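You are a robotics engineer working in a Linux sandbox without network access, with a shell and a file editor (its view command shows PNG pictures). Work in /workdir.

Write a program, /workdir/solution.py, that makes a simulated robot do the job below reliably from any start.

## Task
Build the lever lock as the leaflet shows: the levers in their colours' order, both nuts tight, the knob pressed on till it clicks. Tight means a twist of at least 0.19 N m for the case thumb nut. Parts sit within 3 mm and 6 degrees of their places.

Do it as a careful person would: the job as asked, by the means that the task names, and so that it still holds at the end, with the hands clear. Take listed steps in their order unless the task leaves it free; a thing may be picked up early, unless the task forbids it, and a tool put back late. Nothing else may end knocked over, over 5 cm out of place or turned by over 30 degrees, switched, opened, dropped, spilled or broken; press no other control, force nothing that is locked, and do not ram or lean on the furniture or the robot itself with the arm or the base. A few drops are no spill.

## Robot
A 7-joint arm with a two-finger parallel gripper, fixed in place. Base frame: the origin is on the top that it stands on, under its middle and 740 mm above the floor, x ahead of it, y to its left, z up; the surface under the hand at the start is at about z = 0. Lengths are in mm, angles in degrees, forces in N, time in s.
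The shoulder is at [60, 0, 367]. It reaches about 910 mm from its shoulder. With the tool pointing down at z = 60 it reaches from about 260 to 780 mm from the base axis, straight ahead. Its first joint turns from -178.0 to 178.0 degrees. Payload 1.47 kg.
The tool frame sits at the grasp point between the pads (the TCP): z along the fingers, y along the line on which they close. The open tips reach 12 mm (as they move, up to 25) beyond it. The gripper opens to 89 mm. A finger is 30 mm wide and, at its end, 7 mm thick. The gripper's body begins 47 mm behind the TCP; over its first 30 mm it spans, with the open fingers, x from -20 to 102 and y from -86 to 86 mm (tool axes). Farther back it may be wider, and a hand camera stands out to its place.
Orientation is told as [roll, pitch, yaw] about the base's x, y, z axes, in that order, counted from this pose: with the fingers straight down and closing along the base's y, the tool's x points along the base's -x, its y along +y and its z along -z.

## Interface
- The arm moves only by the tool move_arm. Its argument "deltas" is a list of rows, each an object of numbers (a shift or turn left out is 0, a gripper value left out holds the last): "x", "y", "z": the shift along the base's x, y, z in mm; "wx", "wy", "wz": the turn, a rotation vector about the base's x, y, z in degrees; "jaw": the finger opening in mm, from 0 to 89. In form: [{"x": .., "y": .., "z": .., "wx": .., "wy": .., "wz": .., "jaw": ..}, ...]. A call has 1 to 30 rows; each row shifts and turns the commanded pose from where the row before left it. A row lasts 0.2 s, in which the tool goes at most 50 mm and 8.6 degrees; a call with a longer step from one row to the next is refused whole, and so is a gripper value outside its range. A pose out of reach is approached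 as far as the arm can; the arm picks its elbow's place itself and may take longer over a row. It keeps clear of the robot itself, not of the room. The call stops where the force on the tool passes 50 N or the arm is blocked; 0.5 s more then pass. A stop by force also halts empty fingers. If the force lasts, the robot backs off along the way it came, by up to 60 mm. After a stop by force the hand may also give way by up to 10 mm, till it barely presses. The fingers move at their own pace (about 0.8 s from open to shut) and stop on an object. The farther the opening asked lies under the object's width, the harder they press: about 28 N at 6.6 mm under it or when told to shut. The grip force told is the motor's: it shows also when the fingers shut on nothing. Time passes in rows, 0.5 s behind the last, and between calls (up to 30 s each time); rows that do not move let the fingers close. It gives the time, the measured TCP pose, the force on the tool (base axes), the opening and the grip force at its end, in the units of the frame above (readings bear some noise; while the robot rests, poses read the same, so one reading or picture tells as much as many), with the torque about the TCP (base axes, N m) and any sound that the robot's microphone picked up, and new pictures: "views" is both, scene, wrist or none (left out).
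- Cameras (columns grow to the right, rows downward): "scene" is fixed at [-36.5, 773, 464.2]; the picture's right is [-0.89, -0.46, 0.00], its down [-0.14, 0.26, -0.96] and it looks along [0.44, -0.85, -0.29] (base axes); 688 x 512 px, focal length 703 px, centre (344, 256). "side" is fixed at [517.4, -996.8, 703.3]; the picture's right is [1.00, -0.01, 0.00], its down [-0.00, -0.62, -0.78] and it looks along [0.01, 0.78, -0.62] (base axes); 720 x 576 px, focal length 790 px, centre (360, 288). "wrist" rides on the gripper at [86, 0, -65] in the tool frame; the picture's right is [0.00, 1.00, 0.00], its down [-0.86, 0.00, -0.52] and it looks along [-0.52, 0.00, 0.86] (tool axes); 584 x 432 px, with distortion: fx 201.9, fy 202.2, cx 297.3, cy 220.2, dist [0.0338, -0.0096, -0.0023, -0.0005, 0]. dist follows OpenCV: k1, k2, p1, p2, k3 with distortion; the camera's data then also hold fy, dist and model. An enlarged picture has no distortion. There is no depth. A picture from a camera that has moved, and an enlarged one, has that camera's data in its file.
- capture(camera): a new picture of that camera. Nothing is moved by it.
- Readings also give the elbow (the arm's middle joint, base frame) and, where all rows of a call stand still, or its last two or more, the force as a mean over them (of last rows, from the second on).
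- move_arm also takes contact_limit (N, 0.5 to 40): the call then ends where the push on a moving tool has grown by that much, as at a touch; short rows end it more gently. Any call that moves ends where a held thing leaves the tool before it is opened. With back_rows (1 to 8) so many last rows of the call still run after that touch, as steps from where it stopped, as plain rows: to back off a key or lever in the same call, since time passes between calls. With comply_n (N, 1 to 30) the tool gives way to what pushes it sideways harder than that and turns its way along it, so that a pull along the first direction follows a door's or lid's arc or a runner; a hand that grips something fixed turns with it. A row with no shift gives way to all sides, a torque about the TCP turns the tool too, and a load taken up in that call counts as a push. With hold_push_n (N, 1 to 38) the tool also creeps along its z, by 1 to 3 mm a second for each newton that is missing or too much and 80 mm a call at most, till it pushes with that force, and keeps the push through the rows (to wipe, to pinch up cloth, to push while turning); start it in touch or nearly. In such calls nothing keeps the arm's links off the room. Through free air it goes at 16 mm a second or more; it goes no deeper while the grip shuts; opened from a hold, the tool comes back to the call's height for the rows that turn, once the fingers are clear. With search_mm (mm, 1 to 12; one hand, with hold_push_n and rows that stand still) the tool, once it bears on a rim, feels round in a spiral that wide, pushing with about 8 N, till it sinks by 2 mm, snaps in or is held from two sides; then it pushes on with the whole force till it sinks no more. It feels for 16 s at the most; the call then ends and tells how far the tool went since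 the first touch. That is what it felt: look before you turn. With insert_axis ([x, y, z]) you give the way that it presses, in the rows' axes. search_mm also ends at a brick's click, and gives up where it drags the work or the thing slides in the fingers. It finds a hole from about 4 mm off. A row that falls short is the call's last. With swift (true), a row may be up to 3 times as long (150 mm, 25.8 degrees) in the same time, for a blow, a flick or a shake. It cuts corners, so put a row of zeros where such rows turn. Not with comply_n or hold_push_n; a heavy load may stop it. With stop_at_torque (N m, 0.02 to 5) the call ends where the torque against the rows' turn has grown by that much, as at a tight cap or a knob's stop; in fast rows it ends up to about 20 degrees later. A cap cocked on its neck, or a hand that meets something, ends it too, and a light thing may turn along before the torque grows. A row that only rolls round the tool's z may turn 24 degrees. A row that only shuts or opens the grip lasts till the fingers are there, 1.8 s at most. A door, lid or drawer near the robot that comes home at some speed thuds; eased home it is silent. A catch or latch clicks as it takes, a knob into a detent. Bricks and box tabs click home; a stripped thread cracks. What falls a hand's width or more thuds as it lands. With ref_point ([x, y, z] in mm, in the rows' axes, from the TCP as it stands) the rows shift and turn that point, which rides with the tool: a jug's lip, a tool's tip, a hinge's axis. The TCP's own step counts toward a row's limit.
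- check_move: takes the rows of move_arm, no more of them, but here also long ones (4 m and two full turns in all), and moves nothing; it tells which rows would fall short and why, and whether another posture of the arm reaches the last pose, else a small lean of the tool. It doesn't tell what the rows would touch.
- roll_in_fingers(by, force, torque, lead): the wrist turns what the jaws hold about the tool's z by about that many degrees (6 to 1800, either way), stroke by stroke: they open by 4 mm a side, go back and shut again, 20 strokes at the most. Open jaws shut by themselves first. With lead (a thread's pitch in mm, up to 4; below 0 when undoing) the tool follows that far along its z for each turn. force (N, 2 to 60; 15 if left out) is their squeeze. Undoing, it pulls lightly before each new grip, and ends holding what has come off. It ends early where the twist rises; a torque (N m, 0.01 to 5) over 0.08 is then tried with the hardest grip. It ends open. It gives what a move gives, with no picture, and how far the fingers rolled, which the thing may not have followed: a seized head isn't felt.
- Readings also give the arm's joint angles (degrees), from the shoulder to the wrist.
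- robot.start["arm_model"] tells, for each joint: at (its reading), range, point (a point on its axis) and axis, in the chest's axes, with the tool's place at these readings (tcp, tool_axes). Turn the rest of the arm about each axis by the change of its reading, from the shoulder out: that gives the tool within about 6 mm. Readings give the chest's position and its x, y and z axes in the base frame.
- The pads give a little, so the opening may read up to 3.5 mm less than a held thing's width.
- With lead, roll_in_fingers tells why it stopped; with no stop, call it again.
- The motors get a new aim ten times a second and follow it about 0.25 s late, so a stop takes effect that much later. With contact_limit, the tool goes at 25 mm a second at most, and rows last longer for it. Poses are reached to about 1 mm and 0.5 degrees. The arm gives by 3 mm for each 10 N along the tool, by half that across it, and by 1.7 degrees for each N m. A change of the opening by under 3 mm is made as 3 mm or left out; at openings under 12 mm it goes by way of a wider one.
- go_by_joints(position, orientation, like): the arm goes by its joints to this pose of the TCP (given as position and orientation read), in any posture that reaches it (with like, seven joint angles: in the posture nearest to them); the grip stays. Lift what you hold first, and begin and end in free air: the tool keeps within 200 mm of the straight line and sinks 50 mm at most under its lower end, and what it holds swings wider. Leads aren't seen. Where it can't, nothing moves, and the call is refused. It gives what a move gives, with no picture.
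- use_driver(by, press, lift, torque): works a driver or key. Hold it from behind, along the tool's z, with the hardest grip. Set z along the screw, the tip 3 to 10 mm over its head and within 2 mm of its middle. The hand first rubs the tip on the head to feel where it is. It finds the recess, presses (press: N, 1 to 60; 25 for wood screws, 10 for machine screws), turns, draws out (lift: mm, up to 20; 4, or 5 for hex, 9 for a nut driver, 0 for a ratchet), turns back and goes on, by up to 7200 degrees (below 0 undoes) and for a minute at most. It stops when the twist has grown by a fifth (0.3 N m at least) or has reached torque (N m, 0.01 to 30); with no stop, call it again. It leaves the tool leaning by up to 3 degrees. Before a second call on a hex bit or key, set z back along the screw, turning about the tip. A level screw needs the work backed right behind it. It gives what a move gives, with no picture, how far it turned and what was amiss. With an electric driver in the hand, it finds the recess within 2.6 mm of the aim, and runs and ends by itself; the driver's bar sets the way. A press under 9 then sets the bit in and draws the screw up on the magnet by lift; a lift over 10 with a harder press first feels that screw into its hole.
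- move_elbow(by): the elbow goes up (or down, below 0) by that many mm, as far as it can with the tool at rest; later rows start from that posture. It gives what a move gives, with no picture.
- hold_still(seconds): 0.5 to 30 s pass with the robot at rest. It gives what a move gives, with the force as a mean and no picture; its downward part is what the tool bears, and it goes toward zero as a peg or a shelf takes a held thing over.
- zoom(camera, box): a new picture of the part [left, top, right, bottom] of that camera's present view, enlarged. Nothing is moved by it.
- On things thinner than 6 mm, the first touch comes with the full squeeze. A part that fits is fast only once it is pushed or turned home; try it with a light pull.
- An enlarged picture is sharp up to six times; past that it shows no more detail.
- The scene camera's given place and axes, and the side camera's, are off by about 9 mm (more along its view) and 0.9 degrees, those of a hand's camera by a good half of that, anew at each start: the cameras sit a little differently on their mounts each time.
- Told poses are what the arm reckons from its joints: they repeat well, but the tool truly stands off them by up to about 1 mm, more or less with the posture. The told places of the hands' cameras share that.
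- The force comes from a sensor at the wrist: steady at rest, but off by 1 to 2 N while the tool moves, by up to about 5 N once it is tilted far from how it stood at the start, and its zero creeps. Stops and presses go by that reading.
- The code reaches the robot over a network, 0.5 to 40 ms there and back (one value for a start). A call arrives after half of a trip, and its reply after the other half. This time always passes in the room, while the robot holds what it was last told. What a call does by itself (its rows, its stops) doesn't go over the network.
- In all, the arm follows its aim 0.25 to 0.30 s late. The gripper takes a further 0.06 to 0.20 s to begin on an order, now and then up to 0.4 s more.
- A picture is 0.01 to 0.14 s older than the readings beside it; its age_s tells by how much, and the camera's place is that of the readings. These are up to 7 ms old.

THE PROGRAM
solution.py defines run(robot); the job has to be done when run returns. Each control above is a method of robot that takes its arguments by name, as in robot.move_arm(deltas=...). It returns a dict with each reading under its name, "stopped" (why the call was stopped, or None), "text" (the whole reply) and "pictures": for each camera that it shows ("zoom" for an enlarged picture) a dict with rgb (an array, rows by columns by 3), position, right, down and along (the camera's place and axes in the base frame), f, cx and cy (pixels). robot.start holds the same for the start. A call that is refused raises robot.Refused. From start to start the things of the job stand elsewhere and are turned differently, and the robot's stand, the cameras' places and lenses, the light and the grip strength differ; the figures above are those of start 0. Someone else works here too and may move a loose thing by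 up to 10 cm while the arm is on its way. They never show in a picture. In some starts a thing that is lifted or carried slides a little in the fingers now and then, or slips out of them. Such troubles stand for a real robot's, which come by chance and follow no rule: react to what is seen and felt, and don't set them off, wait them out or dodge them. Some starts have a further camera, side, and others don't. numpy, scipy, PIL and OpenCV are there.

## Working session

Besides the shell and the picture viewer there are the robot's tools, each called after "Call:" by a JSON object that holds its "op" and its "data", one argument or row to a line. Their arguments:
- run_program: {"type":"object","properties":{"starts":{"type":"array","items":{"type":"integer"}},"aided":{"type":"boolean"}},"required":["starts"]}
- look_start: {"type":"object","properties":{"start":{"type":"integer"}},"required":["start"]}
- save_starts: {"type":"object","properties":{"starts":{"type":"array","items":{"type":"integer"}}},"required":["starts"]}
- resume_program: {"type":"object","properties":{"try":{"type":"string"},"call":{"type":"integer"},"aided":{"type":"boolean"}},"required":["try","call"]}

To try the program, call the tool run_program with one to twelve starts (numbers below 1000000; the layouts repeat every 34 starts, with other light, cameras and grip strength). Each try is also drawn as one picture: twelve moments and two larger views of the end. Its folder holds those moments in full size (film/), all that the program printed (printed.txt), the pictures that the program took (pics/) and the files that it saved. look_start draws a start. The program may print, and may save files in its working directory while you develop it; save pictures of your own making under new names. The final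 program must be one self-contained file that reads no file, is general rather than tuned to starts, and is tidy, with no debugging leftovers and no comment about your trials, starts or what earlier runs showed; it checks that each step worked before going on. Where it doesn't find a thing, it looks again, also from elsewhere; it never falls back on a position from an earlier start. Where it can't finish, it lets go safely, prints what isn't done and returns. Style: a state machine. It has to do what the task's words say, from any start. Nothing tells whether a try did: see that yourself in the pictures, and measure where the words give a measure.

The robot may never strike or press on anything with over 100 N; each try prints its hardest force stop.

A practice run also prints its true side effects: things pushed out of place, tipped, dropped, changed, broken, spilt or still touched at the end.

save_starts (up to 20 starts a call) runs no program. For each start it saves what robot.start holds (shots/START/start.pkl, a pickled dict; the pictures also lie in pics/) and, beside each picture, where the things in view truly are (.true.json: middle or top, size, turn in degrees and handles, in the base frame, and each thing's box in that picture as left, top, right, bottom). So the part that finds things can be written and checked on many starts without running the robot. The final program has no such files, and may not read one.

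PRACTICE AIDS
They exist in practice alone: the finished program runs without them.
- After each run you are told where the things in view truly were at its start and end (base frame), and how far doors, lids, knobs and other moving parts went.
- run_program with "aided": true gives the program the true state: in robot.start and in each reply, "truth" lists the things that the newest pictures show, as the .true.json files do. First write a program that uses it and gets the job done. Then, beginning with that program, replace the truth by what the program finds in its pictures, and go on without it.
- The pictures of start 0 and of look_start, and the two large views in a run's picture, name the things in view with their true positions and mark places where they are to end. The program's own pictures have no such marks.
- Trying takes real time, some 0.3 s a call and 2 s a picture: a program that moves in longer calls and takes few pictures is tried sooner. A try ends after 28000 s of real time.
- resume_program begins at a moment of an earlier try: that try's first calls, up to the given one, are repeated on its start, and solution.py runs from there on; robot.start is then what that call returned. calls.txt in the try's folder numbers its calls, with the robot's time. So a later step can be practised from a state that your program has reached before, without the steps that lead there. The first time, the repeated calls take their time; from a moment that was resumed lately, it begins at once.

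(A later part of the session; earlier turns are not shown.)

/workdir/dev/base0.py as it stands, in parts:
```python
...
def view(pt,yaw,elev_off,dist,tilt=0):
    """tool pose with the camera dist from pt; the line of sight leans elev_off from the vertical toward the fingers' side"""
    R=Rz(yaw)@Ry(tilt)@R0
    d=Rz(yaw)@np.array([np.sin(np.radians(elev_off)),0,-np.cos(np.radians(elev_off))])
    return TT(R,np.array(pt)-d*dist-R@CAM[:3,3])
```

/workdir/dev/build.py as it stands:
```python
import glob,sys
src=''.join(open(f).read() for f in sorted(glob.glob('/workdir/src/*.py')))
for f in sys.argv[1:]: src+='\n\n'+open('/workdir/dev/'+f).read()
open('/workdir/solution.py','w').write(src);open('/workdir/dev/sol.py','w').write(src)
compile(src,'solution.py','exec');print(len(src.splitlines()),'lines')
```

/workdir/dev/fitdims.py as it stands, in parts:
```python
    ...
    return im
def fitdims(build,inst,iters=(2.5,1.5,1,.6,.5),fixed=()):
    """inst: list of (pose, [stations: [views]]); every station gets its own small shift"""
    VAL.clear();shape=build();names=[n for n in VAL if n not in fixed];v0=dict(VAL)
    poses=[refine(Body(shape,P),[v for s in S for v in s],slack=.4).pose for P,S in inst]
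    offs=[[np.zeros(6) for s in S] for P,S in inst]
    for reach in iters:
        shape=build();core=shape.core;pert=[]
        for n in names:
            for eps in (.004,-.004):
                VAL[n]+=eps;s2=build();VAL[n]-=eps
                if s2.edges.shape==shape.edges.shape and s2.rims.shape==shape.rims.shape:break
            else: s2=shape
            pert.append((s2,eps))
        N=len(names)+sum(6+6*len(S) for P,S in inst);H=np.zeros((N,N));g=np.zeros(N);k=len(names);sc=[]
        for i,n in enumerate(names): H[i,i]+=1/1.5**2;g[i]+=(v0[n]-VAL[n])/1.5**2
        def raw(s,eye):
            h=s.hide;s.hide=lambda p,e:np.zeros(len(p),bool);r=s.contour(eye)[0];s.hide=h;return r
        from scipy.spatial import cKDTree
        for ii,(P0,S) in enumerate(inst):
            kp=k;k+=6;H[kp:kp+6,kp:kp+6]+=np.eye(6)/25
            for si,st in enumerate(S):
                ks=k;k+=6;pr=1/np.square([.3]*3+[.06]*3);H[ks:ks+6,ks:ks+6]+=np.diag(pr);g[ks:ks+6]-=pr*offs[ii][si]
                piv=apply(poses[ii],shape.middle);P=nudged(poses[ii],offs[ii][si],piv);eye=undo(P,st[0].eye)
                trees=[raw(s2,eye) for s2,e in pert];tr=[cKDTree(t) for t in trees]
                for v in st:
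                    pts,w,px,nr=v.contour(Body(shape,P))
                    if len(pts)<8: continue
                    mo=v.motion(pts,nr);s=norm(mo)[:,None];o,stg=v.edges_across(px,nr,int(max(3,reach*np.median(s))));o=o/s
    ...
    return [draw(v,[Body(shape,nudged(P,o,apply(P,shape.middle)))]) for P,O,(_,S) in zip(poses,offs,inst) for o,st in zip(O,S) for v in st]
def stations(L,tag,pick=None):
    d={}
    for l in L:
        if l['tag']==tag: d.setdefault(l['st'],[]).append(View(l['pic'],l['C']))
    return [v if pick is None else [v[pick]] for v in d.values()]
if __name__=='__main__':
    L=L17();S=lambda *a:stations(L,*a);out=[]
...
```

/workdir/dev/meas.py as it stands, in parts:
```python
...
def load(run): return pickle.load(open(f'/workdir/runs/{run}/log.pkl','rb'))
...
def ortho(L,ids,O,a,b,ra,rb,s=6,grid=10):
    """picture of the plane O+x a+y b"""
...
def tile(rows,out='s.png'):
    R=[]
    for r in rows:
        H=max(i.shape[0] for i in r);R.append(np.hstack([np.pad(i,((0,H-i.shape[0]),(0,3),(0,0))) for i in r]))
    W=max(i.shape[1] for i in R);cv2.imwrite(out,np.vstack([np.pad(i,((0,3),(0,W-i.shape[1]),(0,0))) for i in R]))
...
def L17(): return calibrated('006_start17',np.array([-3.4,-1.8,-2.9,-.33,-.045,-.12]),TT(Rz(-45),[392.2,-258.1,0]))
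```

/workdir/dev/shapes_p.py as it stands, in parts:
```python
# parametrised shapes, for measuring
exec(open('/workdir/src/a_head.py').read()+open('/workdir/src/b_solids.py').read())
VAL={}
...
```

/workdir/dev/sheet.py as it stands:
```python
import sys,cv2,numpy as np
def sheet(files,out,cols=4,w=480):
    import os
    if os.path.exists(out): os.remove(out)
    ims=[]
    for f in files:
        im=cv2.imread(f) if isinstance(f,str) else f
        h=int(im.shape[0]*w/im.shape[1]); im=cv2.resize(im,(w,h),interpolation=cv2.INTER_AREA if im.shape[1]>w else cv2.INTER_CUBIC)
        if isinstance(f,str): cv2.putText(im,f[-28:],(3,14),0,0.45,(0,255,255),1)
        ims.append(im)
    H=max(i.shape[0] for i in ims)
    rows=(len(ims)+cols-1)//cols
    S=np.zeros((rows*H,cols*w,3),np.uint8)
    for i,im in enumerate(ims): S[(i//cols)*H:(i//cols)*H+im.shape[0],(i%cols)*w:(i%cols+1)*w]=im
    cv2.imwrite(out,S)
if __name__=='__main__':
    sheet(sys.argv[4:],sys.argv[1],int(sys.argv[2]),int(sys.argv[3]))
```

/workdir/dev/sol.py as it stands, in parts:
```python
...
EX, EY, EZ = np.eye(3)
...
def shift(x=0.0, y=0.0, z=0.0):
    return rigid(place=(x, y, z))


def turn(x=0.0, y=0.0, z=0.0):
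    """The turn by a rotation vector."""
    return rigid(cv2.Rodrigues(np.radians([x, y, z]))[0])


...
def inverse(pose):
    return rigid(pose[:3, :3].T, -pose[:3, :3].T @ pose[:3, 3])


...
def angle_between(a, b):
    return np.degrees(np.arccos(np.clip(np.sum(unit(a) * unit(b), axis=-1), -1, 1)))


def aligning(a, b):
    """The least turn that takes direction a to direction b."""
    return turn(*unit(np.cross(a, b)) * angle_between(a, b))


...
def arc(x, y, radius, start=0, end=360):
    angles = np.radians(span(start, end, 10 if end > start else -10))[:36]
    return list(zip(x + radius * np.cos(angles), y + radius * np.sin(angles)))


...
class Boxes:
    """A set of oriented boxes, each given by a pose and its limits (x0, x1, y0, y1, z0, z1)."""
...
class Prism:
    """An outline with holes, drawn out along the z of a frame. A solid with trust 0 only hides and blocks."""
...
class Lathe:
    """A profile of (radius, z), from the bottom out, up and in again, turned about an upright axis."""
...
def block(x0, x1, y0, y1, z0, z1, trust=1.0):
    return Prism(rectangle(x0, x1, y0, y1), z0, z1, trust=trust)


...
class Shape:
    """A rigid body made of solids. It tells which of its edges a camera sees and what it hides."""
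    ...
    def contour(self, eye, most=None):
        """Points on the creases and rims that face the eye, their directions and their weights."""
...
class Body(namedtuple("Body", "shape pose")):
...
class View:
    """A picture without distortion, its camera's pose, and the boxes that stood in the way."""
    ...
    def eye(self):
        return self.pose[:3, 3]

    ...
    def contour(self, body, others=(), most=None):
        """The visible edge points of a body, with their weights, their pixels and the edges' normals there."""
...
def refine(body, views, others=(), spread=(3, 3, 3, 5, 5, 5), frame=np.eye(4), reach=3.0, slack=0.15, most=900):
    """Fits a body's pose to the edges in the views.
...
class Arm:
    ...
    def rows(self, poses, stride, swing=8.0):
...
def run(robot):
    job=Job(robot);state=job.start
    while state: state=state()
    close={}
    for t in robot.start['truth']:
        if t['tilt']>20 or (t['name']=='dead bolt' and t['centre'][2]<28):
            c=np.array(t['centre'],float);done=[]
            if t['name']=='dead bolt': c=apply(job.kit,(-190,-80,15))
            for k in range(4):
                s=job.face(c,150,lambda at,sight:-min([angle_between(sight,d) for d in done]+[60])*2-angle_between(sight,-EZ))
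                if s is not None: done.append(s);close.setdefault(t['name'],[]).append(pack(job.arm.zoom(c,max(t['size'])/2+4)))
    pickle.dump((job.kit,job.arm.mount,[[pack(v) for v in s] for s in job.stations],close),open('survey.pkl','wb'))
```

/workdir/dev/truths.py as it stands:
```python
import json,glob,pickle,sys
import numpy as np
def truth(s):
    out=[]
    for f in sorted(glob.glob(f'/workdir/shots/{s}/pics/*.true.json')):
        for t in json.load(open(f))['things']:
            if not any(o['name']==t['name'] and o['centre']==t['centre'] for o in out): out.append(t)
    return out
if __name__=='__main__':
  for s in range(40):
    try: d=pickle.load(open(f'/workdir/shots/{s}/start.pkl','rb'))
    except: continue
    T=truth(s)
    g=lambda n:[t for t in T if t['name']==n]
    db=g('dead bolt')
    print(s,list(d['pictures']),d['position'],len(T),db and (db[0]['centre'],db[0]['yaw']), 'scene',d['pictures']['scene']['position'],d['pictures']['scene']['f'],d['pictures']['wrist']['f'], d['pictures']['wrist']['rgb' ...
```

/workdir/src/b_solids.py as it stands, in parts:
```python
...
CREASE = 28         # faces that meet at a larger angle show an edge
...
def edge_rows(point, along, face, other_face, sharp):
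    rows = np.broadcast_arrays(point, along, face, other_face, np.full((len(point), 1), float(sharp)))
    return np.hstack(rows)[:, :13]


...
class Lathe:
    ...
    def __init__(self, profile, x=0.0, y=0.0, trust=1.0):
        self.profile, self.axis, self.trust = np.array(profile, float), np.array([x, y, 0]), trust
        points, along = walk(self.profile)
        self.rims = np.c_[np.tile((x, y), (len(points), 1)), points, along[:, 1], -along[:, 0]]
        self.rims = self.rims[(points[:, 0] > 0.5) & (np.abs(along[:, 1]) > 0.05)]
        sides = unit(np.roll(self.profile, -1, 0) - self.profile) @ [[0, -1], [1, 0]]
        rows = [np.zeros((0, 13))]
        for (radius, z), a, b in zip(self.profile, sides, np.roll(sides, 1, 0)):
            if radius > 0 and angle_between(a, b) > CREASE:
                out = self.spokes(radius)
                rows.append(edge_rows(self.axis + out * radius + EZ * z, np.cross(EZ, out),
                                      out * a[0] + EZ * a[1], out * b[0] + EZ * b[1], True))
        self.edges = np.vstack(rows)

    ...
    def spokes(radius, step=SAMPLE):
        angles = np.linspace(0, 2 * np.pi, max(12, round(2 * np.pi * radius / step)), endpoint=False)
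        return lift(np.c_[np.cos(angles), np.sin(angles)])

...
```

Call:
{"op": "run_program", "data": {
  "starts": [10,13,14,21,22,24,25,28],
  "aided": true
}}

```text
start 10: the program ran to its end; ended at 75 s after 80 calls; force stops 0; side effects: none; picture: runs/010_start10/film.png
truly, at the start (base frame, mm): dead bolt middle [352.0, -164.0, 31.0], turned 45.0 degrees; red lock lever middle [376.0, 3.0, 21.0], turned -45.0 degrees; yellow lock lever middle [293.0, -79.0, 21.0], turned -45.0 degrees; green lock lever middle [417.0, 45.0, 21.0], turned -45.0 degrees; blue lock lever middle [252.0, -120.0, 21.0], turned -45.0 degrees; white lock lever middle [335.0, -38.0, 21.0], turned -45.0 degrees; key curtain middle [595.0, -392.0, 23.0], turned -90.0 degrees; latch follower middle [625.0, -476.0, 25.0], turned -92.0 degrees; latch bolt middle [464.0, -24.0, 20.0], turned -160.0 degrees; bolt keep middle [497.0, -467.0, 16.0], turned 52.0 degrees; clear lock cover middle [733.0, -330.0, 27.0], turned -45.0 degrees; knob spindle middle [463.0, -329.0, 41.0], turned -45.0 degrees; bit key middle [509.0, -375.0, 53.0], turned -45.0 degrees; case thumb nut middle [379.0, -313.0, 12.0], turned -35.0 degrees; case thumb nut middle [372.0, -409.0, 7.0], turned -12.0 degrees; door knob middle [694.0, -431.0, 33.0], turned -51.0 degrees
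truly, at the end (base frame, mm): dead bolt middle [352.0, -164.0, 31.0], turned 45.0 degrees; red lock lever middle [376.0, 3.0, 21.0], turned -45.0 degrees; yellow lock lever middle [293.0, -79.0, 21.0], turned -45.0 degrees; green lock lever middle [417.0, 45.0, 21.0], turned -45.0 degrees; blue lock lever middle [252.0, -120.0, 21.0], turned -45.0 degrees; white lock lever middle [335.0, -38.0, 21.0], turned -45.0 degrees; key curtain middle [595.0, -392.0, 23.0], turned -90.0 degrees; latch follower middle [625.0, -476.0, 25.0], turned -92.0 degrees; latch bolt middle [464.0, -24.0, 20.0], turned -160.0 degrees; bolt keep middle [497.0, -467.0, 16.0], turned 52.0 degrees; clear lock cover middle [733.0, -330.0, 27.0], turned -45.0 degrees; knob spindle middle [463.0, -329.0, 41.0], turned -45.0 degrees; bit key middle [509.0, -375.0, 53.0], turned -45.0 degrees; case thumb nut middle [379.0, -313.0, 12.0], turned -35.0 degrees; case thumb nut middle [372.0, -409.0, 7.0], turned -12.0 degrees; door knob middle [694.0, -431.0, 33.0], turned -51.0 degrees
mount [3.03 3.79 9.61] [-0.43  0.33  0.36] miss 0.13101199850453682 [ 514.84 -210.49   -0.67] [  0.     0.   -45.02]

start 13: the program ran to its end; ended at 82 s after 81 calls; force stops 0; side effects: none; picture: runs/010_start13/film.png
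truly, at the start (base frame, mm): dead bolt middle [281.0, -93.0, 31.0], turned 45.0 degrees; red lock lever middle [305.0, 74.0, 21.0], turned -45.0 degrees; yellow lock lever middle [223.0, -8.0, 21.0], turned -45.0 degrees; green lock lever middle [346.0, 115.0, 21.0], turned -45.0 degrees; blue lock lever middle [182.0, -49.0, 21.0], turned -45.0 degrees; white lock lever middle [264.0, 33.0, 21.0], turned -45.0 degrees; key curtain middle [500.0, -289.0, 23.0], turned 122.0 degrees; latch follower middle [548.0, -350.0, 25.0], turned -45.0 degrees; latch bolt middle [435.0, 49.0, 20.0], turned 138.0 degrees; bolt keep middle [499.0, -448.0, 24.0], turned 130.0 degrees; clear lock cover middle [663.0, -260.0, 27.0], turned -45.0 degrees; knob spindle middle [392.0, -258.0, 41.0], turned -45.0 degrees; bit key middle [438.0, -304.0, 53.0], turned -45.0 degrees; case thumb nut middle [332.0, -203.0, 18.0], turned -68.0 degrees; case thumb nut middle [275.0, -330.0, 7.0], turned 104.0 degrees; door knob middle [699.0, -466.0, 21.0], turned -11.0 degrees
truly, at the end (base frame, mm): dead bolt middle [281.0, -93.0, 31.0], turned 45.0 degrees; red lock lever middle [305.0, 74.0, 21.0], turned -45.0 degrees; yellow lock lever middle [223.0, -8.0, 21.0], turned -45.0 degrees; green lock lever middle [346.0, 115.0, 21.0], turned -45.0 degrees; blue lock lever middle [182.0, -49.0, 21.0], turned -45.0 degrees; white lock lever middle [264.0, 33.0, 21.0], turned -45.0 degrees; key curtain middle [500.0, -289.0, 23.0], turned 122.0 degrees; latch follower middle [548.0, -350.0, 25.0], turned -45.0 degrees; latch bolt middle [435.0, 49.0, 20.0], turned 138.0 degrees; bolt keep middle [499.0, -448.0, 24.0], turned 130.0 degrees; clear lock cover middle [663.0, -260.0, 27.0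], turned -45.0 degrees; knob spindle middle [392.0, -258.0, 41.0], turned -45.0 degrees; bit key middle [438.0, -304.0, 53.0], turned -45.0 degrees; case thumb nut middle [332.0, -203.0, 18.0], turned -68.0 degrees; case thumb nut middle [275.0, -330.0, 7.0], turned 104.0 degrees; door knob middle [699.0, -466.0, 21.0], turned -11.0 degrees
mount [ 9.24 -3.72  6.76] [ 0.38  0.09 -0.44] miss 0.10202245779686336 [ 4.4510e+02 -1.4127e+02 -6.0000e-02] [-1.000e-02 -2.000e-02 -4.497e+01]

start 14: the program ran to its end; ended at 74 s after 79 calls; force stops 0; side effects: none; picture: runs/010_start14/film.png
truly, at the start (base frame, mm): dead bolt middle [317.0, -129.0, 31.0], turned 45.0 degrees; red lock lever middle [340.0, 39.0, 21.0], turned -45.0 degrees; yellow lock lever middle [258.0, -43.0, 21.0], turned -45.0 degrees; green lock lever middle [381.0, 80.0, 21.0], turned -45.0 degrees; blue lock lever middle [217.0, -84.0, 21.0], turned -45.0 degrees; white lock lever middle [299.0, -2.0, 21.0], turned -45.0 degrees; key curtain middle [577.0, -521.0, 9.0], turned -44.0 degrees; latch follower middle [583.0, -385.0, 25.0], turned -45.0 degrees; latch bolt middle [390.0, -18.0, 20.0], turned 45.0 degrees; bolt keep middle [505.0, -477.0, 22.0], turned 176.0 degrees; clear lock cover middle [698.0, -295.0, 27.0], turned -45.0 degrees; knob spindle middle [428.0, -293.0, 41.0], turned -45.0 degrees; bit key middle [474.0, -339.0, 53.0], turned -45.0 degrees; case thumb nut middle [270.0, -375.0, 7.0], turned -151.0 degrees; case thumb nut middle [319.0, -190.0, 18.0], turned -105.0 degrees; door knob middle [652.0, -429.0, 33.0], turned -49.0 degrees
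truly, at the end (base frame, mm): dead bolt middle [317.0, -129.0, 31.0], turned 45.0 degrees; red lock lever middle [340.0, 39.0, 21.0], turned -45.0 degrees; yellow lock lever middle [258.0, -43.0, 21.0], turned -45.0 degrees; green lock lever middle [381.0, 80.0, 21.0], turned -45.0 degrees; blue lock lever middle [217.0, -84.0, 21.0], turned -45.0 degrees; white lock lever middle [299.0, -2.0, 21.0], turned -45.0 degrees; key curtain middle [577.0, -521.0, 9.0], turned -44.0 degrees; latch follower middle [583.0, -385.0, 25.0], turned -45.0 degrees; latch bolt middle [390.0, -18.0, 20.0], turned 45.0 degrees; bolt keep middle [505.0, -477.0, 22.0], turned 176.0 degrees; clear lock cover middle [698.0, -295.0, 27.0], turned -45.0 degrees; knob spindle middle [428.0, -293.0, 41.0], turned -45.0 degrees; bit key middle [474.0, -339.0, 53.0], turned -45.0 degrees; case thumb nut middle [270.0, -375.0, 7.0], turned -151.0 degrees; case thumb nut middle [319.0, -190.0, 18.0], turned -105.0 degrees; door knob middle [652.0, -429.0, 33.0], turned -49.0 degrees
mount [-0.25  4.42  1.69] [0.09 0.01 0.16] miss 0.09624991803084626 [ 4.7946e+02 -1.7608e+02 -7.0000e-02] [-2.000e-02 -3.000e-02 -4.504e+01]

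start 21: the program ran to its end; ended at 55 s after 67 calls; force stops 0; side effects: none; picture: runs/010_start21/film.png
truly, at the start (base frame, mm): dead bolt middle [387.0, -58.0, 31.0], turned 45.0 degrees; red lock lever middle [411.0, 110.0, 21.0], turned -45.0 degrees; yellow lock lever middle [329.0, 28.0, 21.0], turned -45.0 degrees; green lock lever middle [452.0, 151.0, 21.0], turned -45.0 degrees; blue lock lever middle [288.0, -13.0, 21.0], turned -45.0 degrees; white lock lever middle [370.0, 69.0, 21.0], turned -45.0 degrees; key curtain middle [612.0, -428.0, 12.0], turned -36.0 degrees; latch follower middle [738.0, -429.0, 8.0], turned 77.0 degrees; latch bolt middle [552.0, 51.0, 20.0], turned -28.0 degrees; bolt keep middle [548.0, -361.0, 16.0], turned -137.0 degrees; clear lock cover middle [769.0, -224.0, 27.0], turned -45.0 degrees; knob spindle middle [499.0, -223.0, 41.0], turned -45.0 degrees; bit key middle [544.0, -269.0, 53.0], turned -45.0 degrees; case thumb nut middle [462.0, -286.0, 7.0], turned -24.0 degrees; case thumb nut middle [422.0, -155.0, 18.0], turned 97.0 degrees; door knob middle [692.0, -324.0, 33.0], turned -73.0 degrees
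truly, at the end (base frame, mm): dead bolt middle [387.0, -58.0, 31.0], turned 45.0 degrees; red lock lever middle [411.0, 110.0, 21.0], turned -45.0 degrees; yellow lock lever middle [329.0, 28.0, 21.0], turned -45.0 degrees; green lock lever middle [452.0, 151.0, 21.0], turned -45.0 degrees; blue lock lever middle [288.0, -13.0, 21.0], turned -45.0 degrees; white lock lever middle [370.0, 69.0, 21.0], turned -45.0 degrees; key curtain middle [612.0, -428.0, 12.0], turned -36.0 degrees; latch follower middle [738.0, -429.0, 8.0], turned 77.0 degrees; latch bolt middle [552.0, 51.0, 20.0], turned -28.0 degrees; bolt keep middle [548.0, -361.0, 16.0], turned -137.0 degrees; clear lock cover middle [769.0, -224.0, 27.0], turned -45.0 degrees; knob spindle middle [499.0, -223.0, 41.0], turned -45.0 degrees; bit key middle [544.0, -269.0, 53.0], turned -45.0 degrees; case thumb nut middle [462.0, -286.0, 7.0], turned -24.0 degrees; case thumb nut middle [422.0, -155.0, 18.0], turned 97.0 degrees; door knob middle [692.0, -324.0, 33.0], turned -73.0 degrees
mount [-0.56  1.81  1.23] [ 0.05  0.2  -0.04] miss 0.08062406589978133 [ 5.5059e+02 -1.0571e+02  2.0000e-02] [  0.    -0.   -45.17]

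start 22: the program ran to its end; ended at 73 s after 80 calls; force stops 0; side effects: none; picture: runs/010_start22/film.png
truly, at the start (base frame, mm): dead bolt middle [281.0, -23.0, 31.0], turned 45.0 degrees; red lock lever middle [305.0, 145.0, 21.0], turned -45.0 degrees; yellow lock lever middle [223.0, 63.0, 21.0], turned -45.0 degrees; green lock lever middle [346.0, 186.0, 21.0], turned -45.0 degrees; blue lock lever middle [182.0, 22.0, 21.0], turned -45.0 degrees; white lock lever middle [264.0, 104.0, 21.0], turned -45.0 degrees; key curtain middle [513.0, -237.0, 23.0], turned -45.0 degrees; latch follower middle [548.0, -279.0, 25.0], turned -45.0 degrees; latch bolt middle [389.0, 85.0, 20.0], turned 45.0 degrees; bolt keep middle [483.0, -385.0, 15.0], turned 52.0 degrees; clear lock cover middle [663.0, -189.0, 27.0], turned -45.0 degrees; knob spindle middle [392.0, -187.0, 41.0], turned -45.0 degrees; bit key middle [438.0, -233.0, 53.0], turned -45.0 degrees; case thumb nut middle [227.0, -211.0, 7.0], turned 177.0 degrees; case thumb nut middle [288.0, -80.0, 18.0], turned 70.0 degrees; door knob middle [608.0, -311.0, 33.0], turned -45.0 degrees
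truly, at the end (base frame, mm): dead bolt middle [281.0, -23.0, 31.0], turned 45.0 degrees; red lock lever middle [305.0, 145.0, 21.0], turned -45.0 degrees; yellow lock lever middle [223.0, 63.0, 21.0], turned -45.0 degrees; green lock lever middle [346.0, 186.0, 21.0], turned -45.0 degrees; blue lock lever middle [182.0, 22.0, 21.0], turned -45.0 degrees; white lock lever middle [264.0, 104.0, 21.0], turned -45.0 degrees; key curtain middle [513.0, -237.0, 23.0], turned -45.0 degrees; latch follower middle [548.0, -279.0, 25.0], turned -45.0 degrees; latch bolt middle [389.0, 85.0, 20.0], turned 45.0 degrees; bolt keep middle [483.0, -385.0, 15.0], turned 52.0 degrees; clear lock cover middle [663.0, -189.0, 27.0], turned -45.0 degrees; knob spindle middle [392.0, -187.0, 41.0], turned -45.0 degrees; bit key middle [438.0, -233.0, 53.0], turned -45.0 degrees; case thumb nut middle [227.0, -211.0, 7.0], turned 177.0 degrees; case thumb nut middle [288.0, -80.0, 18.0], turned 70.0 degrees; door knob middle [608.0, -311.0, 33.0], turned -45.0 degrees
mount [-2.59  1.1  -7.93] [ 0.24 -0.13  0.09] miss 0.13425162164326565 [ 4.4541e+02 -7.0330e+01 -1.7000e-01] [ 0.000e+00 -2.000e-02 -4.514e+01]

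start 24: the program ran to its end; ended at 55 s after 67 calls; force stops 0; side effects: none; picture: runs/010_start24/film.png
truly, at the start (base frame, mm): dead bolt middle [265.0, 233.0, 31.0], turned 90.0 degrees; red lock lever middle [163.0, 368.0, 21.0], turned 0.0 degrees; yellow lock lever middle [163.0, 252.0, 21.0], turned 0.0 degrees; green lock lever middle [163.0, 426.0, 21.0], turned 0.0 degrees; blue lock lever middle [163.0, 194.0, 21.0], turned 0.0 degrees; white lock lever middle [163.0, 310.0, 21.0], turned 0.0 degrees; key curtain middle [580.0, 245.0, 23.0], turned 0.0 degrees; latch follower middle [758.0, 205.0, 19.0], turned -124.0 degrees; latch bolt middle [261.0, 414.0, 20.0], turned -138.0 degrees; bolt keep middle [559.0, 106.0, 22.0], turned 150.0 degrees; clear lock cover middle [652.0, 385.0, 27.0], turned 0.0 degrees; knob spindle middle [460.0, 195.0, 41.0], turned 0.0 degrees; bit key middle [525.0, 195.0, 53.0], turned 0.0 degrees; case thumb nut middle [401.0, 204.0, 18.0], turned -73.0 degrees; case thumb nut middle [472.0, 69.0, 7.0], turned -142.0 degrees; door knob middle [700.0, 260.0, 33.0], turned 0.0 degrees
truly, at the end (base frame, mm): dead bolt middle [265.0, 233.0, 31.0], turned 90.0 degrees; red lock lever middle [163.0, 368.0, 21.0], turned 0.0 degrees; yellow lock lever middle [163.0, 252.0, 21.0], turned 0.0 degrees; green lock lever middle [163.0, 426.0, 21.0], turned 0.0 degrees; blue lock lever middle [163.0, 194.0, 21.0], turned 0.0 degrees; white lock lever middle [163.0, 310.0, 21.0], turned 0.0 degrees; key curtain middle [580.0, 245.0, 23.0], turned 0.0 degrees; latch follower middle [758.0, 205.0, 19.0], turned -124.0 degrees; latch bolt middle [261.0, 414.0, 20.0], turned -138.0 degrees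; bolt keep middle [559.0, 106.0, 22.0], turned 150.0 degrees; clear lock cover middle [652.0, 385.0, 27.0], turned 0.0 degrees; knob spindle middle [460.0, 195.0, 41.0], turned 0.0 degrees; bit key middle [525.0, 195.0, 53.0], turned 0.0 degrees; case thumb nut middle [401.0, 204.0, 18.0], turned -73.0 degrees; case thumb nut middle [472.0, 69.0, 7.0], turned -142.0 degrees; door knob middle [700.0, 260.0, 33.0], turned 0.0 degrees
mount [ 1.19 -0.4   0.31] [-0.05  0.1  -0.05] miss 0.09842614342133515 [414.12 314.6   -0.  ] [-0.   -0.01 -0.11]

start 25: the program ran to its end; ended at 80 s after 81 calls; force stops 0; side effects: none; picture: runs/010_start25/film.png
truly, at the start (base frame, mm): dead bolt middle [285.0, -84.0, 24.0], turned 46.0 degrees; red lock lever middle [268.0, -31.0, 21.0], turned -45.0 degrees; yellow lock lever middle [187.0, -114.0, 21.0], turned -45.0 degrees; green lock lever middle [310.0, 9.0, 21.0], turned -45.0 degrees; blue lock lever middle [146.0, -155.0, 21.0], turned -45.0 degrees; white lock lever middle [228.0, -72.0, 21.0], turned -45.0 degrees; key curtain middle [491.0, -570.0, 12.0], turned 44.0 degrees; latch follower middle [513.0, -456.0, 25.0], turned -45.0 degrees; latch bolt middle [354.0, -92.0, 20.0], turned 45.0 degrees; bolt keep middle [380.0, -499.0, 16.0], turned 72.0 degrees; clear lock cover middle [627.0, -366.0, 27.0], turned -45.0 degrees; knob spindle middle [357.0, -364.0, 41.0], turned -45.0 degrees; bit key middle [403.0, -410.0, 53.0], turned -45.0 degrees; case thumb nut middle [232.0, -327.0, 7.0], turned 40.0 degrees; case thumb nut middle [286.0, -293.0, 18.0], turned 92.0 degrees; door knob middle [603.0, -510.0, 33.0], turned 140.0 degrees
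truly, at the end (base frame, mm): dead bolt middle [285.0, -84.0, 24.0], turned 46.0 degrees; red lock lever middle [268.0, -31.0, 21.0], turned -45.0 degrees; yellow lock lever middle [187.0, -114.0, 21.0], turned -45.0 degrees; green lock lever middle [310.0, 9.0, 21.0], turned -45.0 degrees; blue lock lever middle [146.0, -155.0, 21.0], turned -45.0 degrees; white lock lever middle [228.0, -72.0, 21.0], turned -45.0 degrees; key curtain middle [491.0, -570.0, 12.0], turned 44.0 degrees; latch follower middle [513.0, -456.0, 25.0], turned -45.0 degrees; latch bolt middle [354.0, -92.0, 20.0], turned 45.0 degrees; bolt keep middle [380.0, -499.0, 16.0], turned 72.0 degrees; clear lock cover middle [627.0, -366.0, 27.0], turned -45.0 degrees; knob spindle middle [357.0, -364.0, 41.0], turned -45.0 degrees; bit key middle [403.0, -410.0, 53.0], turned -45.0 degrees; case thumb nut middle [232.0, -327.0, 7.0], turned 40.0 degrees; case thumb nut middle [286.0, -293.0, 18.0], turned 92.0 degrees; door knob middle [603.0, -510.0, 33.0], turned 140.0 degrees
mount [ 0.06  2.43 -1.6 ] [-0.13  0.76  0.07] miss 0.10038325208041954 [ 4.0944e+02 -2.4651e+02  2.0000e-02] [-2.000e-02 -3.000e-02 -4.494e+01]

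start 28: the program ran to its end; ended at 92 s after 93 calls; force stops 0; side effects: none; picture: runs/010_start28/film.png
truly, at the start (base frame, mm): dead bolt middle [317.0, -199.0, 31.0], turned 45.0 degrees; red lock lever middle [340.0, -32.0, 21.0], turned -45.0 degrees; yellow lock lever middle [258.0, -114.0, 21.0], turned -45.0 degrees; green lock lever middle [381.0, 9.0, 21.0], turned -45.0 degrees; blue lock lever middle [217.0, -155.0, 21.0], turned -45.0 degrees; white lock lever middle [299.0, -73.0, 21.0], turned -45.0 degrees; key curtain middle [548.0, -414.0, 23.0], turned -45.0 degrees; latch follower middle [602.0, -555.0, 25.0], turned -93.0 degrees; latch bolt middle [408.0, -81.0, 20.0], turned -110.0 degrees; bolt keep middle [481.0, -537.0, 22.0], turned 96.0 degrees; clear lock cover middle [698.0, -366.0, 27.0], turned -45.0 degrees; knob spindle middle [428.0, -364.0, 41.0], turned -45.0 degrees; bit key middle [474.0, -410.0, 53.0], turned -45.0 degrees; case thumb nut middle [324.0, -323.0, 9.0], turned 154.0 degrees; case thumb nut middle [357.0, -386.0, 7.0], turned -66.0 degrees; door knob middle [696.0, -499.0, 33.0], turned 129.0 degrees
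truly, at the end (base frame, mm): dead bolt middle [317.0, -199.0, 31.0], turned 45.0 degrees; red lock lever middle [340.0, -32.0, 21.0], turned -45.0 degrees; yellow lock lever middle [258.0, -114.0, 21.0], turned -45.0 degrees; green lock lever middle [381.0, 9.0, 21.0], turned -45.0 degrees; blue lock lever middle [217.0, -155.0, 21.0], turned -45.0 degrees; white lock lever middle [299.0, -73.0, 21.0], turned -45.0 degrees; key curtain middle [548.0, -414.0, 23.0], turned -45.0 degrees; latch follower middle [602.0, -555.0, 25.0], turned -93.0 degrees; latch bolt middle [408.0, -81.0, 20.0], turned -110.0 degrees; bolt keep middle [481.0, -537.0, 22.0], turned 96.0 degrees; clear lock cover middle [698.0, -366.0, 27.0], turned -45.0 degrees; knob spindle middle [428.0, -364.0, 41.0], turned -45.0 degrees; bit key middle [474.0, -410.0, 53.0], turned -45.0 degrees; case thumb nut middle [324.0, -323.0, 9.0], turned 154.0 degrees; case thumb nut middle [357.0, -386.0, 7.0], turned -66.0 degrees; door knob middle [696.0, -499.0, 33.0], turned 129.0 degrees
mount [ 2.75  0.53 -4.64] [0.03 0.33 0.15] miss 0.07664555302665477 [ 4.8085e+02 -2.4673e+02  5.0000e-02] [-1.000e-02 -2.000e-02 -4.493e+01]
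```

```bash
cd /workdir/dev; cat > util.py <<'E'
import pickle,glob,cv2,time,sys
from sol import *
from sheet import sheet
from truths import truth
def unpack(p): return View(dict(rgb=cv2.imdecode(p[0],1),f=p[1],cx=p[2][0]+.5,cy=p[2][1]+.5),p[3],Boxes(p[4]))
def last(s,f='survey.pkl'): return sorted(glob.glob(f'/workdir/runs/*_start{s}/{f}'))[-1]
def survey(s):
    d=pickle.load(open(last(s),'rb'))
    return d[0],[[unpack(p) for p in st] for st in d[2] if st],{k:[unpack(p) for p in v] for k,v in (d[3] if len(d)>3 else {}).items()}
def draw(view,bodies=(),others=(),z=1,text=''):
    im=cv2.resize(view.rgb[...,::-1],None,fx=z,fy=z,interpolation=cv2.INTER_CUBIC)
    for b in bodies:
        _,w,px,n=view.contour(b,others)
        for q in px: cv2.circle(im,tuple(int(v) for v in (q+.5)*z*16-8),int(14*z),(255,0,255),-1,cv2.LINE_AA,4)
    cv2.putText(im,text,(4,26),0,.8,(255,255,0),2)
    return im
E
python3 - <<'E'
from util import *
ims=[]
for s in (10,13,14,21,22,24,25,28):
    K,S,C=survey(s)
    for n,vs in C.items():
        ims+=[draw(v,text=f'{s} {n}') for v in vs[:4]]
print(len(ims));sheet(ims,'s.png',8,250)
E
```

```text
24
```

View /workdir/dev/s.png

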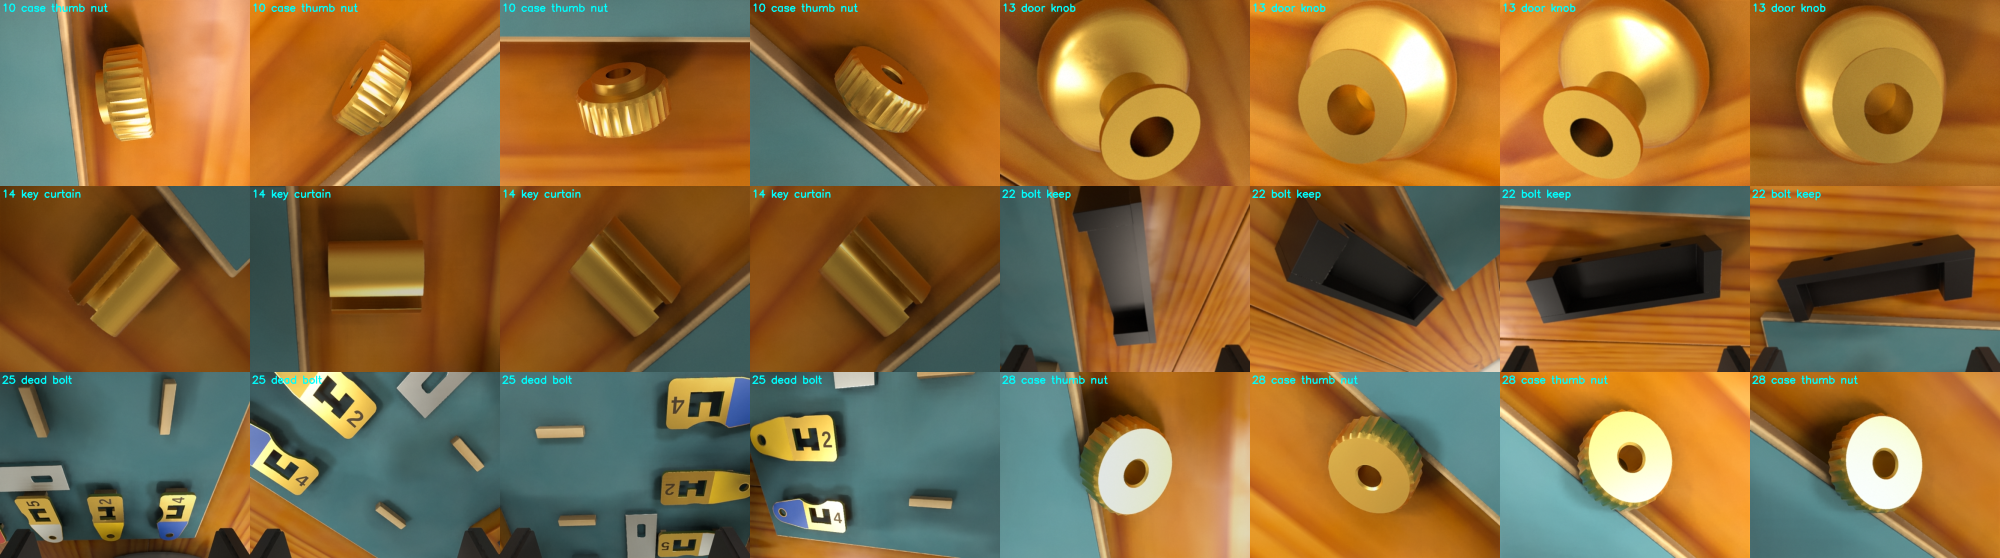

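```bash
cd /workdir/dev; cat > fd2.py <<'E'
from util import *
import sol
from scipy.spatial import cKDTree
VAL={}
def p(n,v): return VAL.setdefault(n,v)
src=open('fitdims.py').read();exec(src[src.index('def fitdims'):src.index('def stations')].replace("refine(Body(shape,P),[v for s in S for v in s],slack=.4).pose","P").replace("s2=build();VAL[n]-=eps","s2=build();s2.edges;VAL[n]-=eps"))
def best(shape,ups,c,views,spins=(0,)):
    F=[]
    for up in ups:
        for yaw in range(0,360,30):
            P=turn(z=yaw)@aligning(np.array(up)+1e-4*EY,EZ);P=shift(*c)@P@shift(*-shape.middle)
            F.append(refine(Body(shape,P),views,spread=(3,3,3,20,20,20),reach=4,slack=.3,most=300))
    f=max(F,key=lambda f:f.score);f=refine(Body(shape,f.pose),views,spread=(3,3,3,20,20,20),reach=2,slack=.2);print('score',f.score);return f.pose
def tc(s,n,k=0): return np.array([t for t in truth(s) if t['name']==n and (t['tilt']>20)][k]['centre'])
def nut():
    h=p('hz',3.5);return Shape(Lathe([(p('c',3.8),0),(p('hub',7),0),(p('hub',7),h),(p('t',11.6),h),(p('R',12.3),h+.8),(p('R',12.3),12.2),(p('t',11.6),13),(p('c',3.8),13),(p('r',3.3),12.4),(p('r',3.3),.6)]))
def knob():
    R,zc,up,dn=p('R',23),p('zc',30),44-p('zc',30),p('dn',11)
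    head=[(R*np.cos(a)**p('ex',.62),zc+(up if a>0 else dn)*np.sign(a)*abs(np.sin(a))**p('ez',.75)) for a in np.radians(np.arange(-60,90,7.5))]
    return Shape(Lathe([(p('bore',6.2),0),(p('foot',14),0),(p('foot',14),p('fz',2)),(p('neck',9),p('nz',5)),(p('neck',9),17)]+head+[(0,44),(0,p('bz',24)),(p('bore',6.2),p('bz',24))]))
def keep():
    X,Y=15,58;holes=[arc(p('Khx',8),s*p('Khy',30),p('Khr',3.5)) for s in (1,-1)]
    a,b,d=p('Ka',-41),p('Kb',48),p('Kd',1)
    return Shape(Prism([(X,-Y),(X,Y),(-X,Y),(-X,b),(d,b),(d,a),(-X,a),(-X,-Y)],0,32,holes),block(-X,d,a,b,p('Kz',27),32))
if __name__=='__main__':
    from meas import L17
    from fitdims import stations as st0
    L=L17()
    def S17(tag):
        d={}
        for l in L:
            if l['tag']==tag: d.setdefault(l['st'],[]).append(View(l['pic'],l['C']))
        return list(d.values())
    out=[]
    for build,s,n,ups,extra in ((nut,10,'case thumb nut',[EX],[(shift(-118,-131,0),S17('nut'))]),(knob,13,'door knob',[-EZ],[(shift(240,66,11),S17('knob'))]),(keep,22,'bolt keep',[-EX],[(shift(53,-66)@turn(z=-74),S17('keep'))])):
        VAL.clear();V=survey(s)[2][n];P=best(build(),ups,tc(s,n),V)
        extra=[(refine(Body(build(),Q),[v for s in S for v in s],slack=.4).pose,S) for Q,S in extra]
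        ims=fitdims(build,[(P,[[v] for v in V])]+extra);out+=ims[:4]+ims[5:6]
    sheet(out,'s.png',5,400)
E
python3 fd2.py 2>&1 | cut -c1-250
```

```text
score 0.4895195571825521
nut score 0.48 hz=3.04 c=3.69 hub=7.43 t=11.63 R=12.32 r=3.39
   pose [ 381.9  -307.04   12.26] [ 42.7  -82.52  43.14] offs [0.16 0.13 0.02 0.   0.   0.  ]
   pose [-1.1868e+02 -1.3035e+02  8.0000e-02] [ 0.09  0.15 -0.34] offs [0.13 0.13 0.09 0.   0.   0.  ]
score 0.6575366896442835
knob score 0.63 R=23.00 zc=28.19? dn=9.85? ex=0.62? ez=0.94 bore=6.19 foot=14.02 fz=0.11 neck=9.15 nz=3.33 bz=23.30?
   pose [ 697.37 -464.57   44.06] [175.08  -0.23   6.06] offs [0.17 0.17 0.17 0.01 0.01 0.  ]
   pose [240.13  65.82  13.34] [0.06 0.01 0.09] offs [0.13 0.1  0.07 0.   0.   0.  ]
score 0.527481868031364
keep score 0.65 Khx=8.01 Khy=30.03 Khr=3.52 Ka=-41.12 Kb=48.10 Kd=1.26 Kz=26.89
   pose [ 491.46 -371.49   15.1 ] [ 92.63  50.66 -92.45] offs [0.12 0.12 0.06 0.04 0.03 0.02]
   pose [ 52.18 -65.09   0.38] [  0.17   0.1  -73.91] offs [0.15 0.2  0.09 0.03 0.02 0.01]
```

View /workdir/dev/s.png

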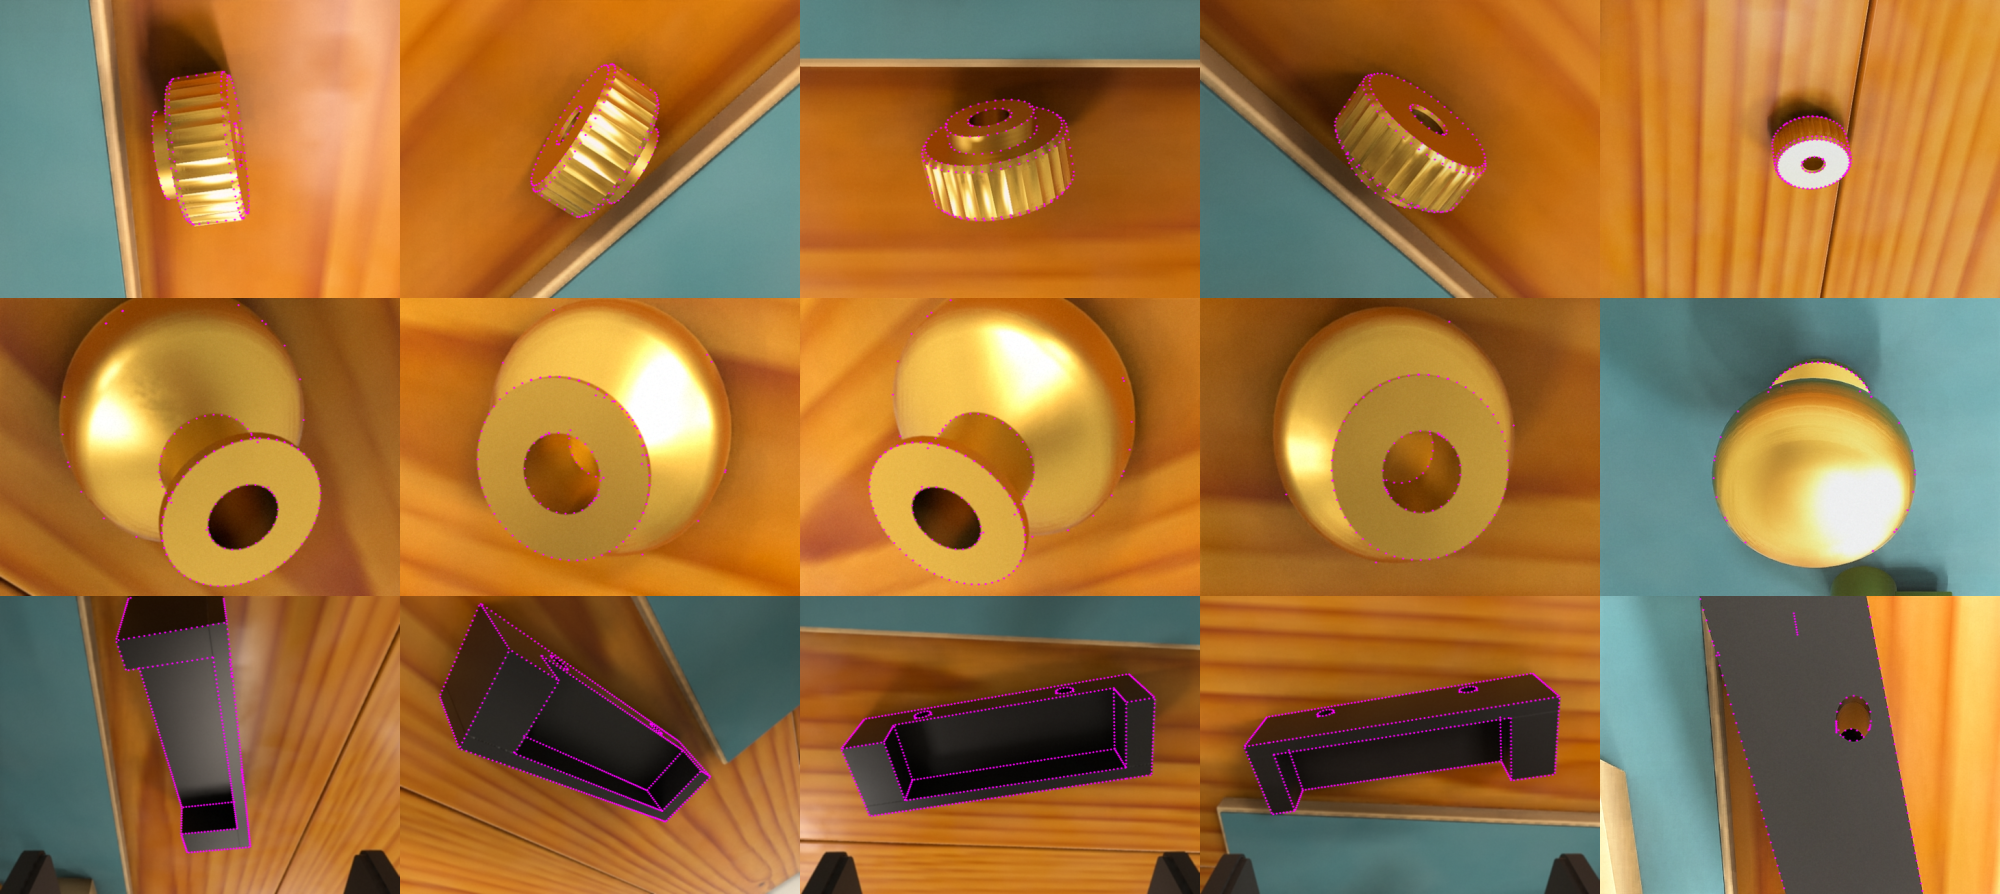

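```bash
cd /workdir; python3 - <<'E'
p='src/b_solids.py';s=open(p).read()
s=s.replace('''            if radius > 0 and angle_between(a, b) > CREASE:
                out = self.spokes(radius)
                rows.append(edge_rows(self.axis + out * radius + EZ * z, np.cross(EZ, out),
                                      out * a[0] + EZ * a[1], out * b[0] + EZ * b[1], True))''','''            if radius > 0:
                out = self.spokes(radius)
                rows.append(edge_rows(self.axis + out * radius + EZ * z, np.cross(EZ, out), out * a[0] + EZ * a[1],
                                      out * b[0] + EZ * b[1], angle_between(a, b) > CREASE))''')
open(p,'w').write(s)
E
python3 dev/build.py; cd dev; cat > fd3.py <<'E'
from fd2 import *
import fd2
from meas import L17,ortho,tile
L=L17()
def S17(tag):
    d={}
    for l in L:
        if l['tag']==tag: d.setdefault(l['st'],[]).append(View(l['pic'],l['C']))
    return list(d.values())
def knob():
    R,zc,dn=p('R',23),p('zc',29.5),p('dn',12);up=44-zc
    head=[(R*np.cos(a)**p('ex' if a>0 else 'ex2',.7),zc+(up if a>0 else dn)*np.sign(a)*abs(np.sin(a))**p('ez' if a>0 else 'ez2',.85)) for a in np.radians(np.arange(-60,90,7.5))]
    return Shape(Lathe([(p('bore',6.2),0),(p('foot',14),0),(p('foot',14),p('fz',2.4)),(p('neck',9),p('nz',5.7)),(p('neck',9),p('n2',17))]+head+[(0,44),(0,p('bz',24)),(p('bore',6.2),p('bz',24))]))
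VAL.clear();V=survey(13)[2]['door knob'];P=best(knob(),[-EZ],tc(13,'door knob'),V)
src=open('fitdims.py').read();exec(src[src.index('def fitdims'):src.index('def stations')].replace("refine(Body(shape,P),[v for s in S for v in s],slack=.4).pose","P").replace("s2=build();VAL[n]-=eps","s2=build();s2.edges;VAL[n]-=eps").replace("+=np.eye(6)/25","+=np.eye(6)/25;H[kp+2,kp+2]+=1e5*ii"))
ims=fitdims(knob,[(P,[[v] for v in V]),(shift(240.1,65.8,11.1),S17('knob'))])
K,S,C=survey(25)
def pic(v): return dict(pic=dict(rgb=v.rgb,f=v.f,cx=v.centre[0]+.5,cy=v.centre[1]+.5),C=inverse(K)@v.pose)
M=[pic(v) for v in C['dead bolt']]
tile([ims[:2]+ims[5:6],[ortho(M,[i],(0,0,z),EX,EY,(-280,-120),(-140,-20),s=4) for i,z in((0,18),(3,18))]])
E
python3 fd3.py | cut -c1-250
```

```text
1148 lines
score 0.5644358635789175
knob score 0.66 R=23.01 zc=32.10? dn=12.58? ex2=0.81 ez2=0.52 ex=0.56 ez=0.85 bore=6.19 foot=13.99 fz=1.93 neck=9.00 nz=4.98 n2=17.95? bz=23.88?
   pose [ 697.52 -464.66   43.91] [170.16 -44.89   8.44] offs [0.07 0.09 0.2  0.01 0.02 0.  ]
   pose [240.12  65.8   11.1 ] [-0.01  0.08 -1.54] offs [0.16 0.12 0.25 0.01 0.01 0.  ]
```

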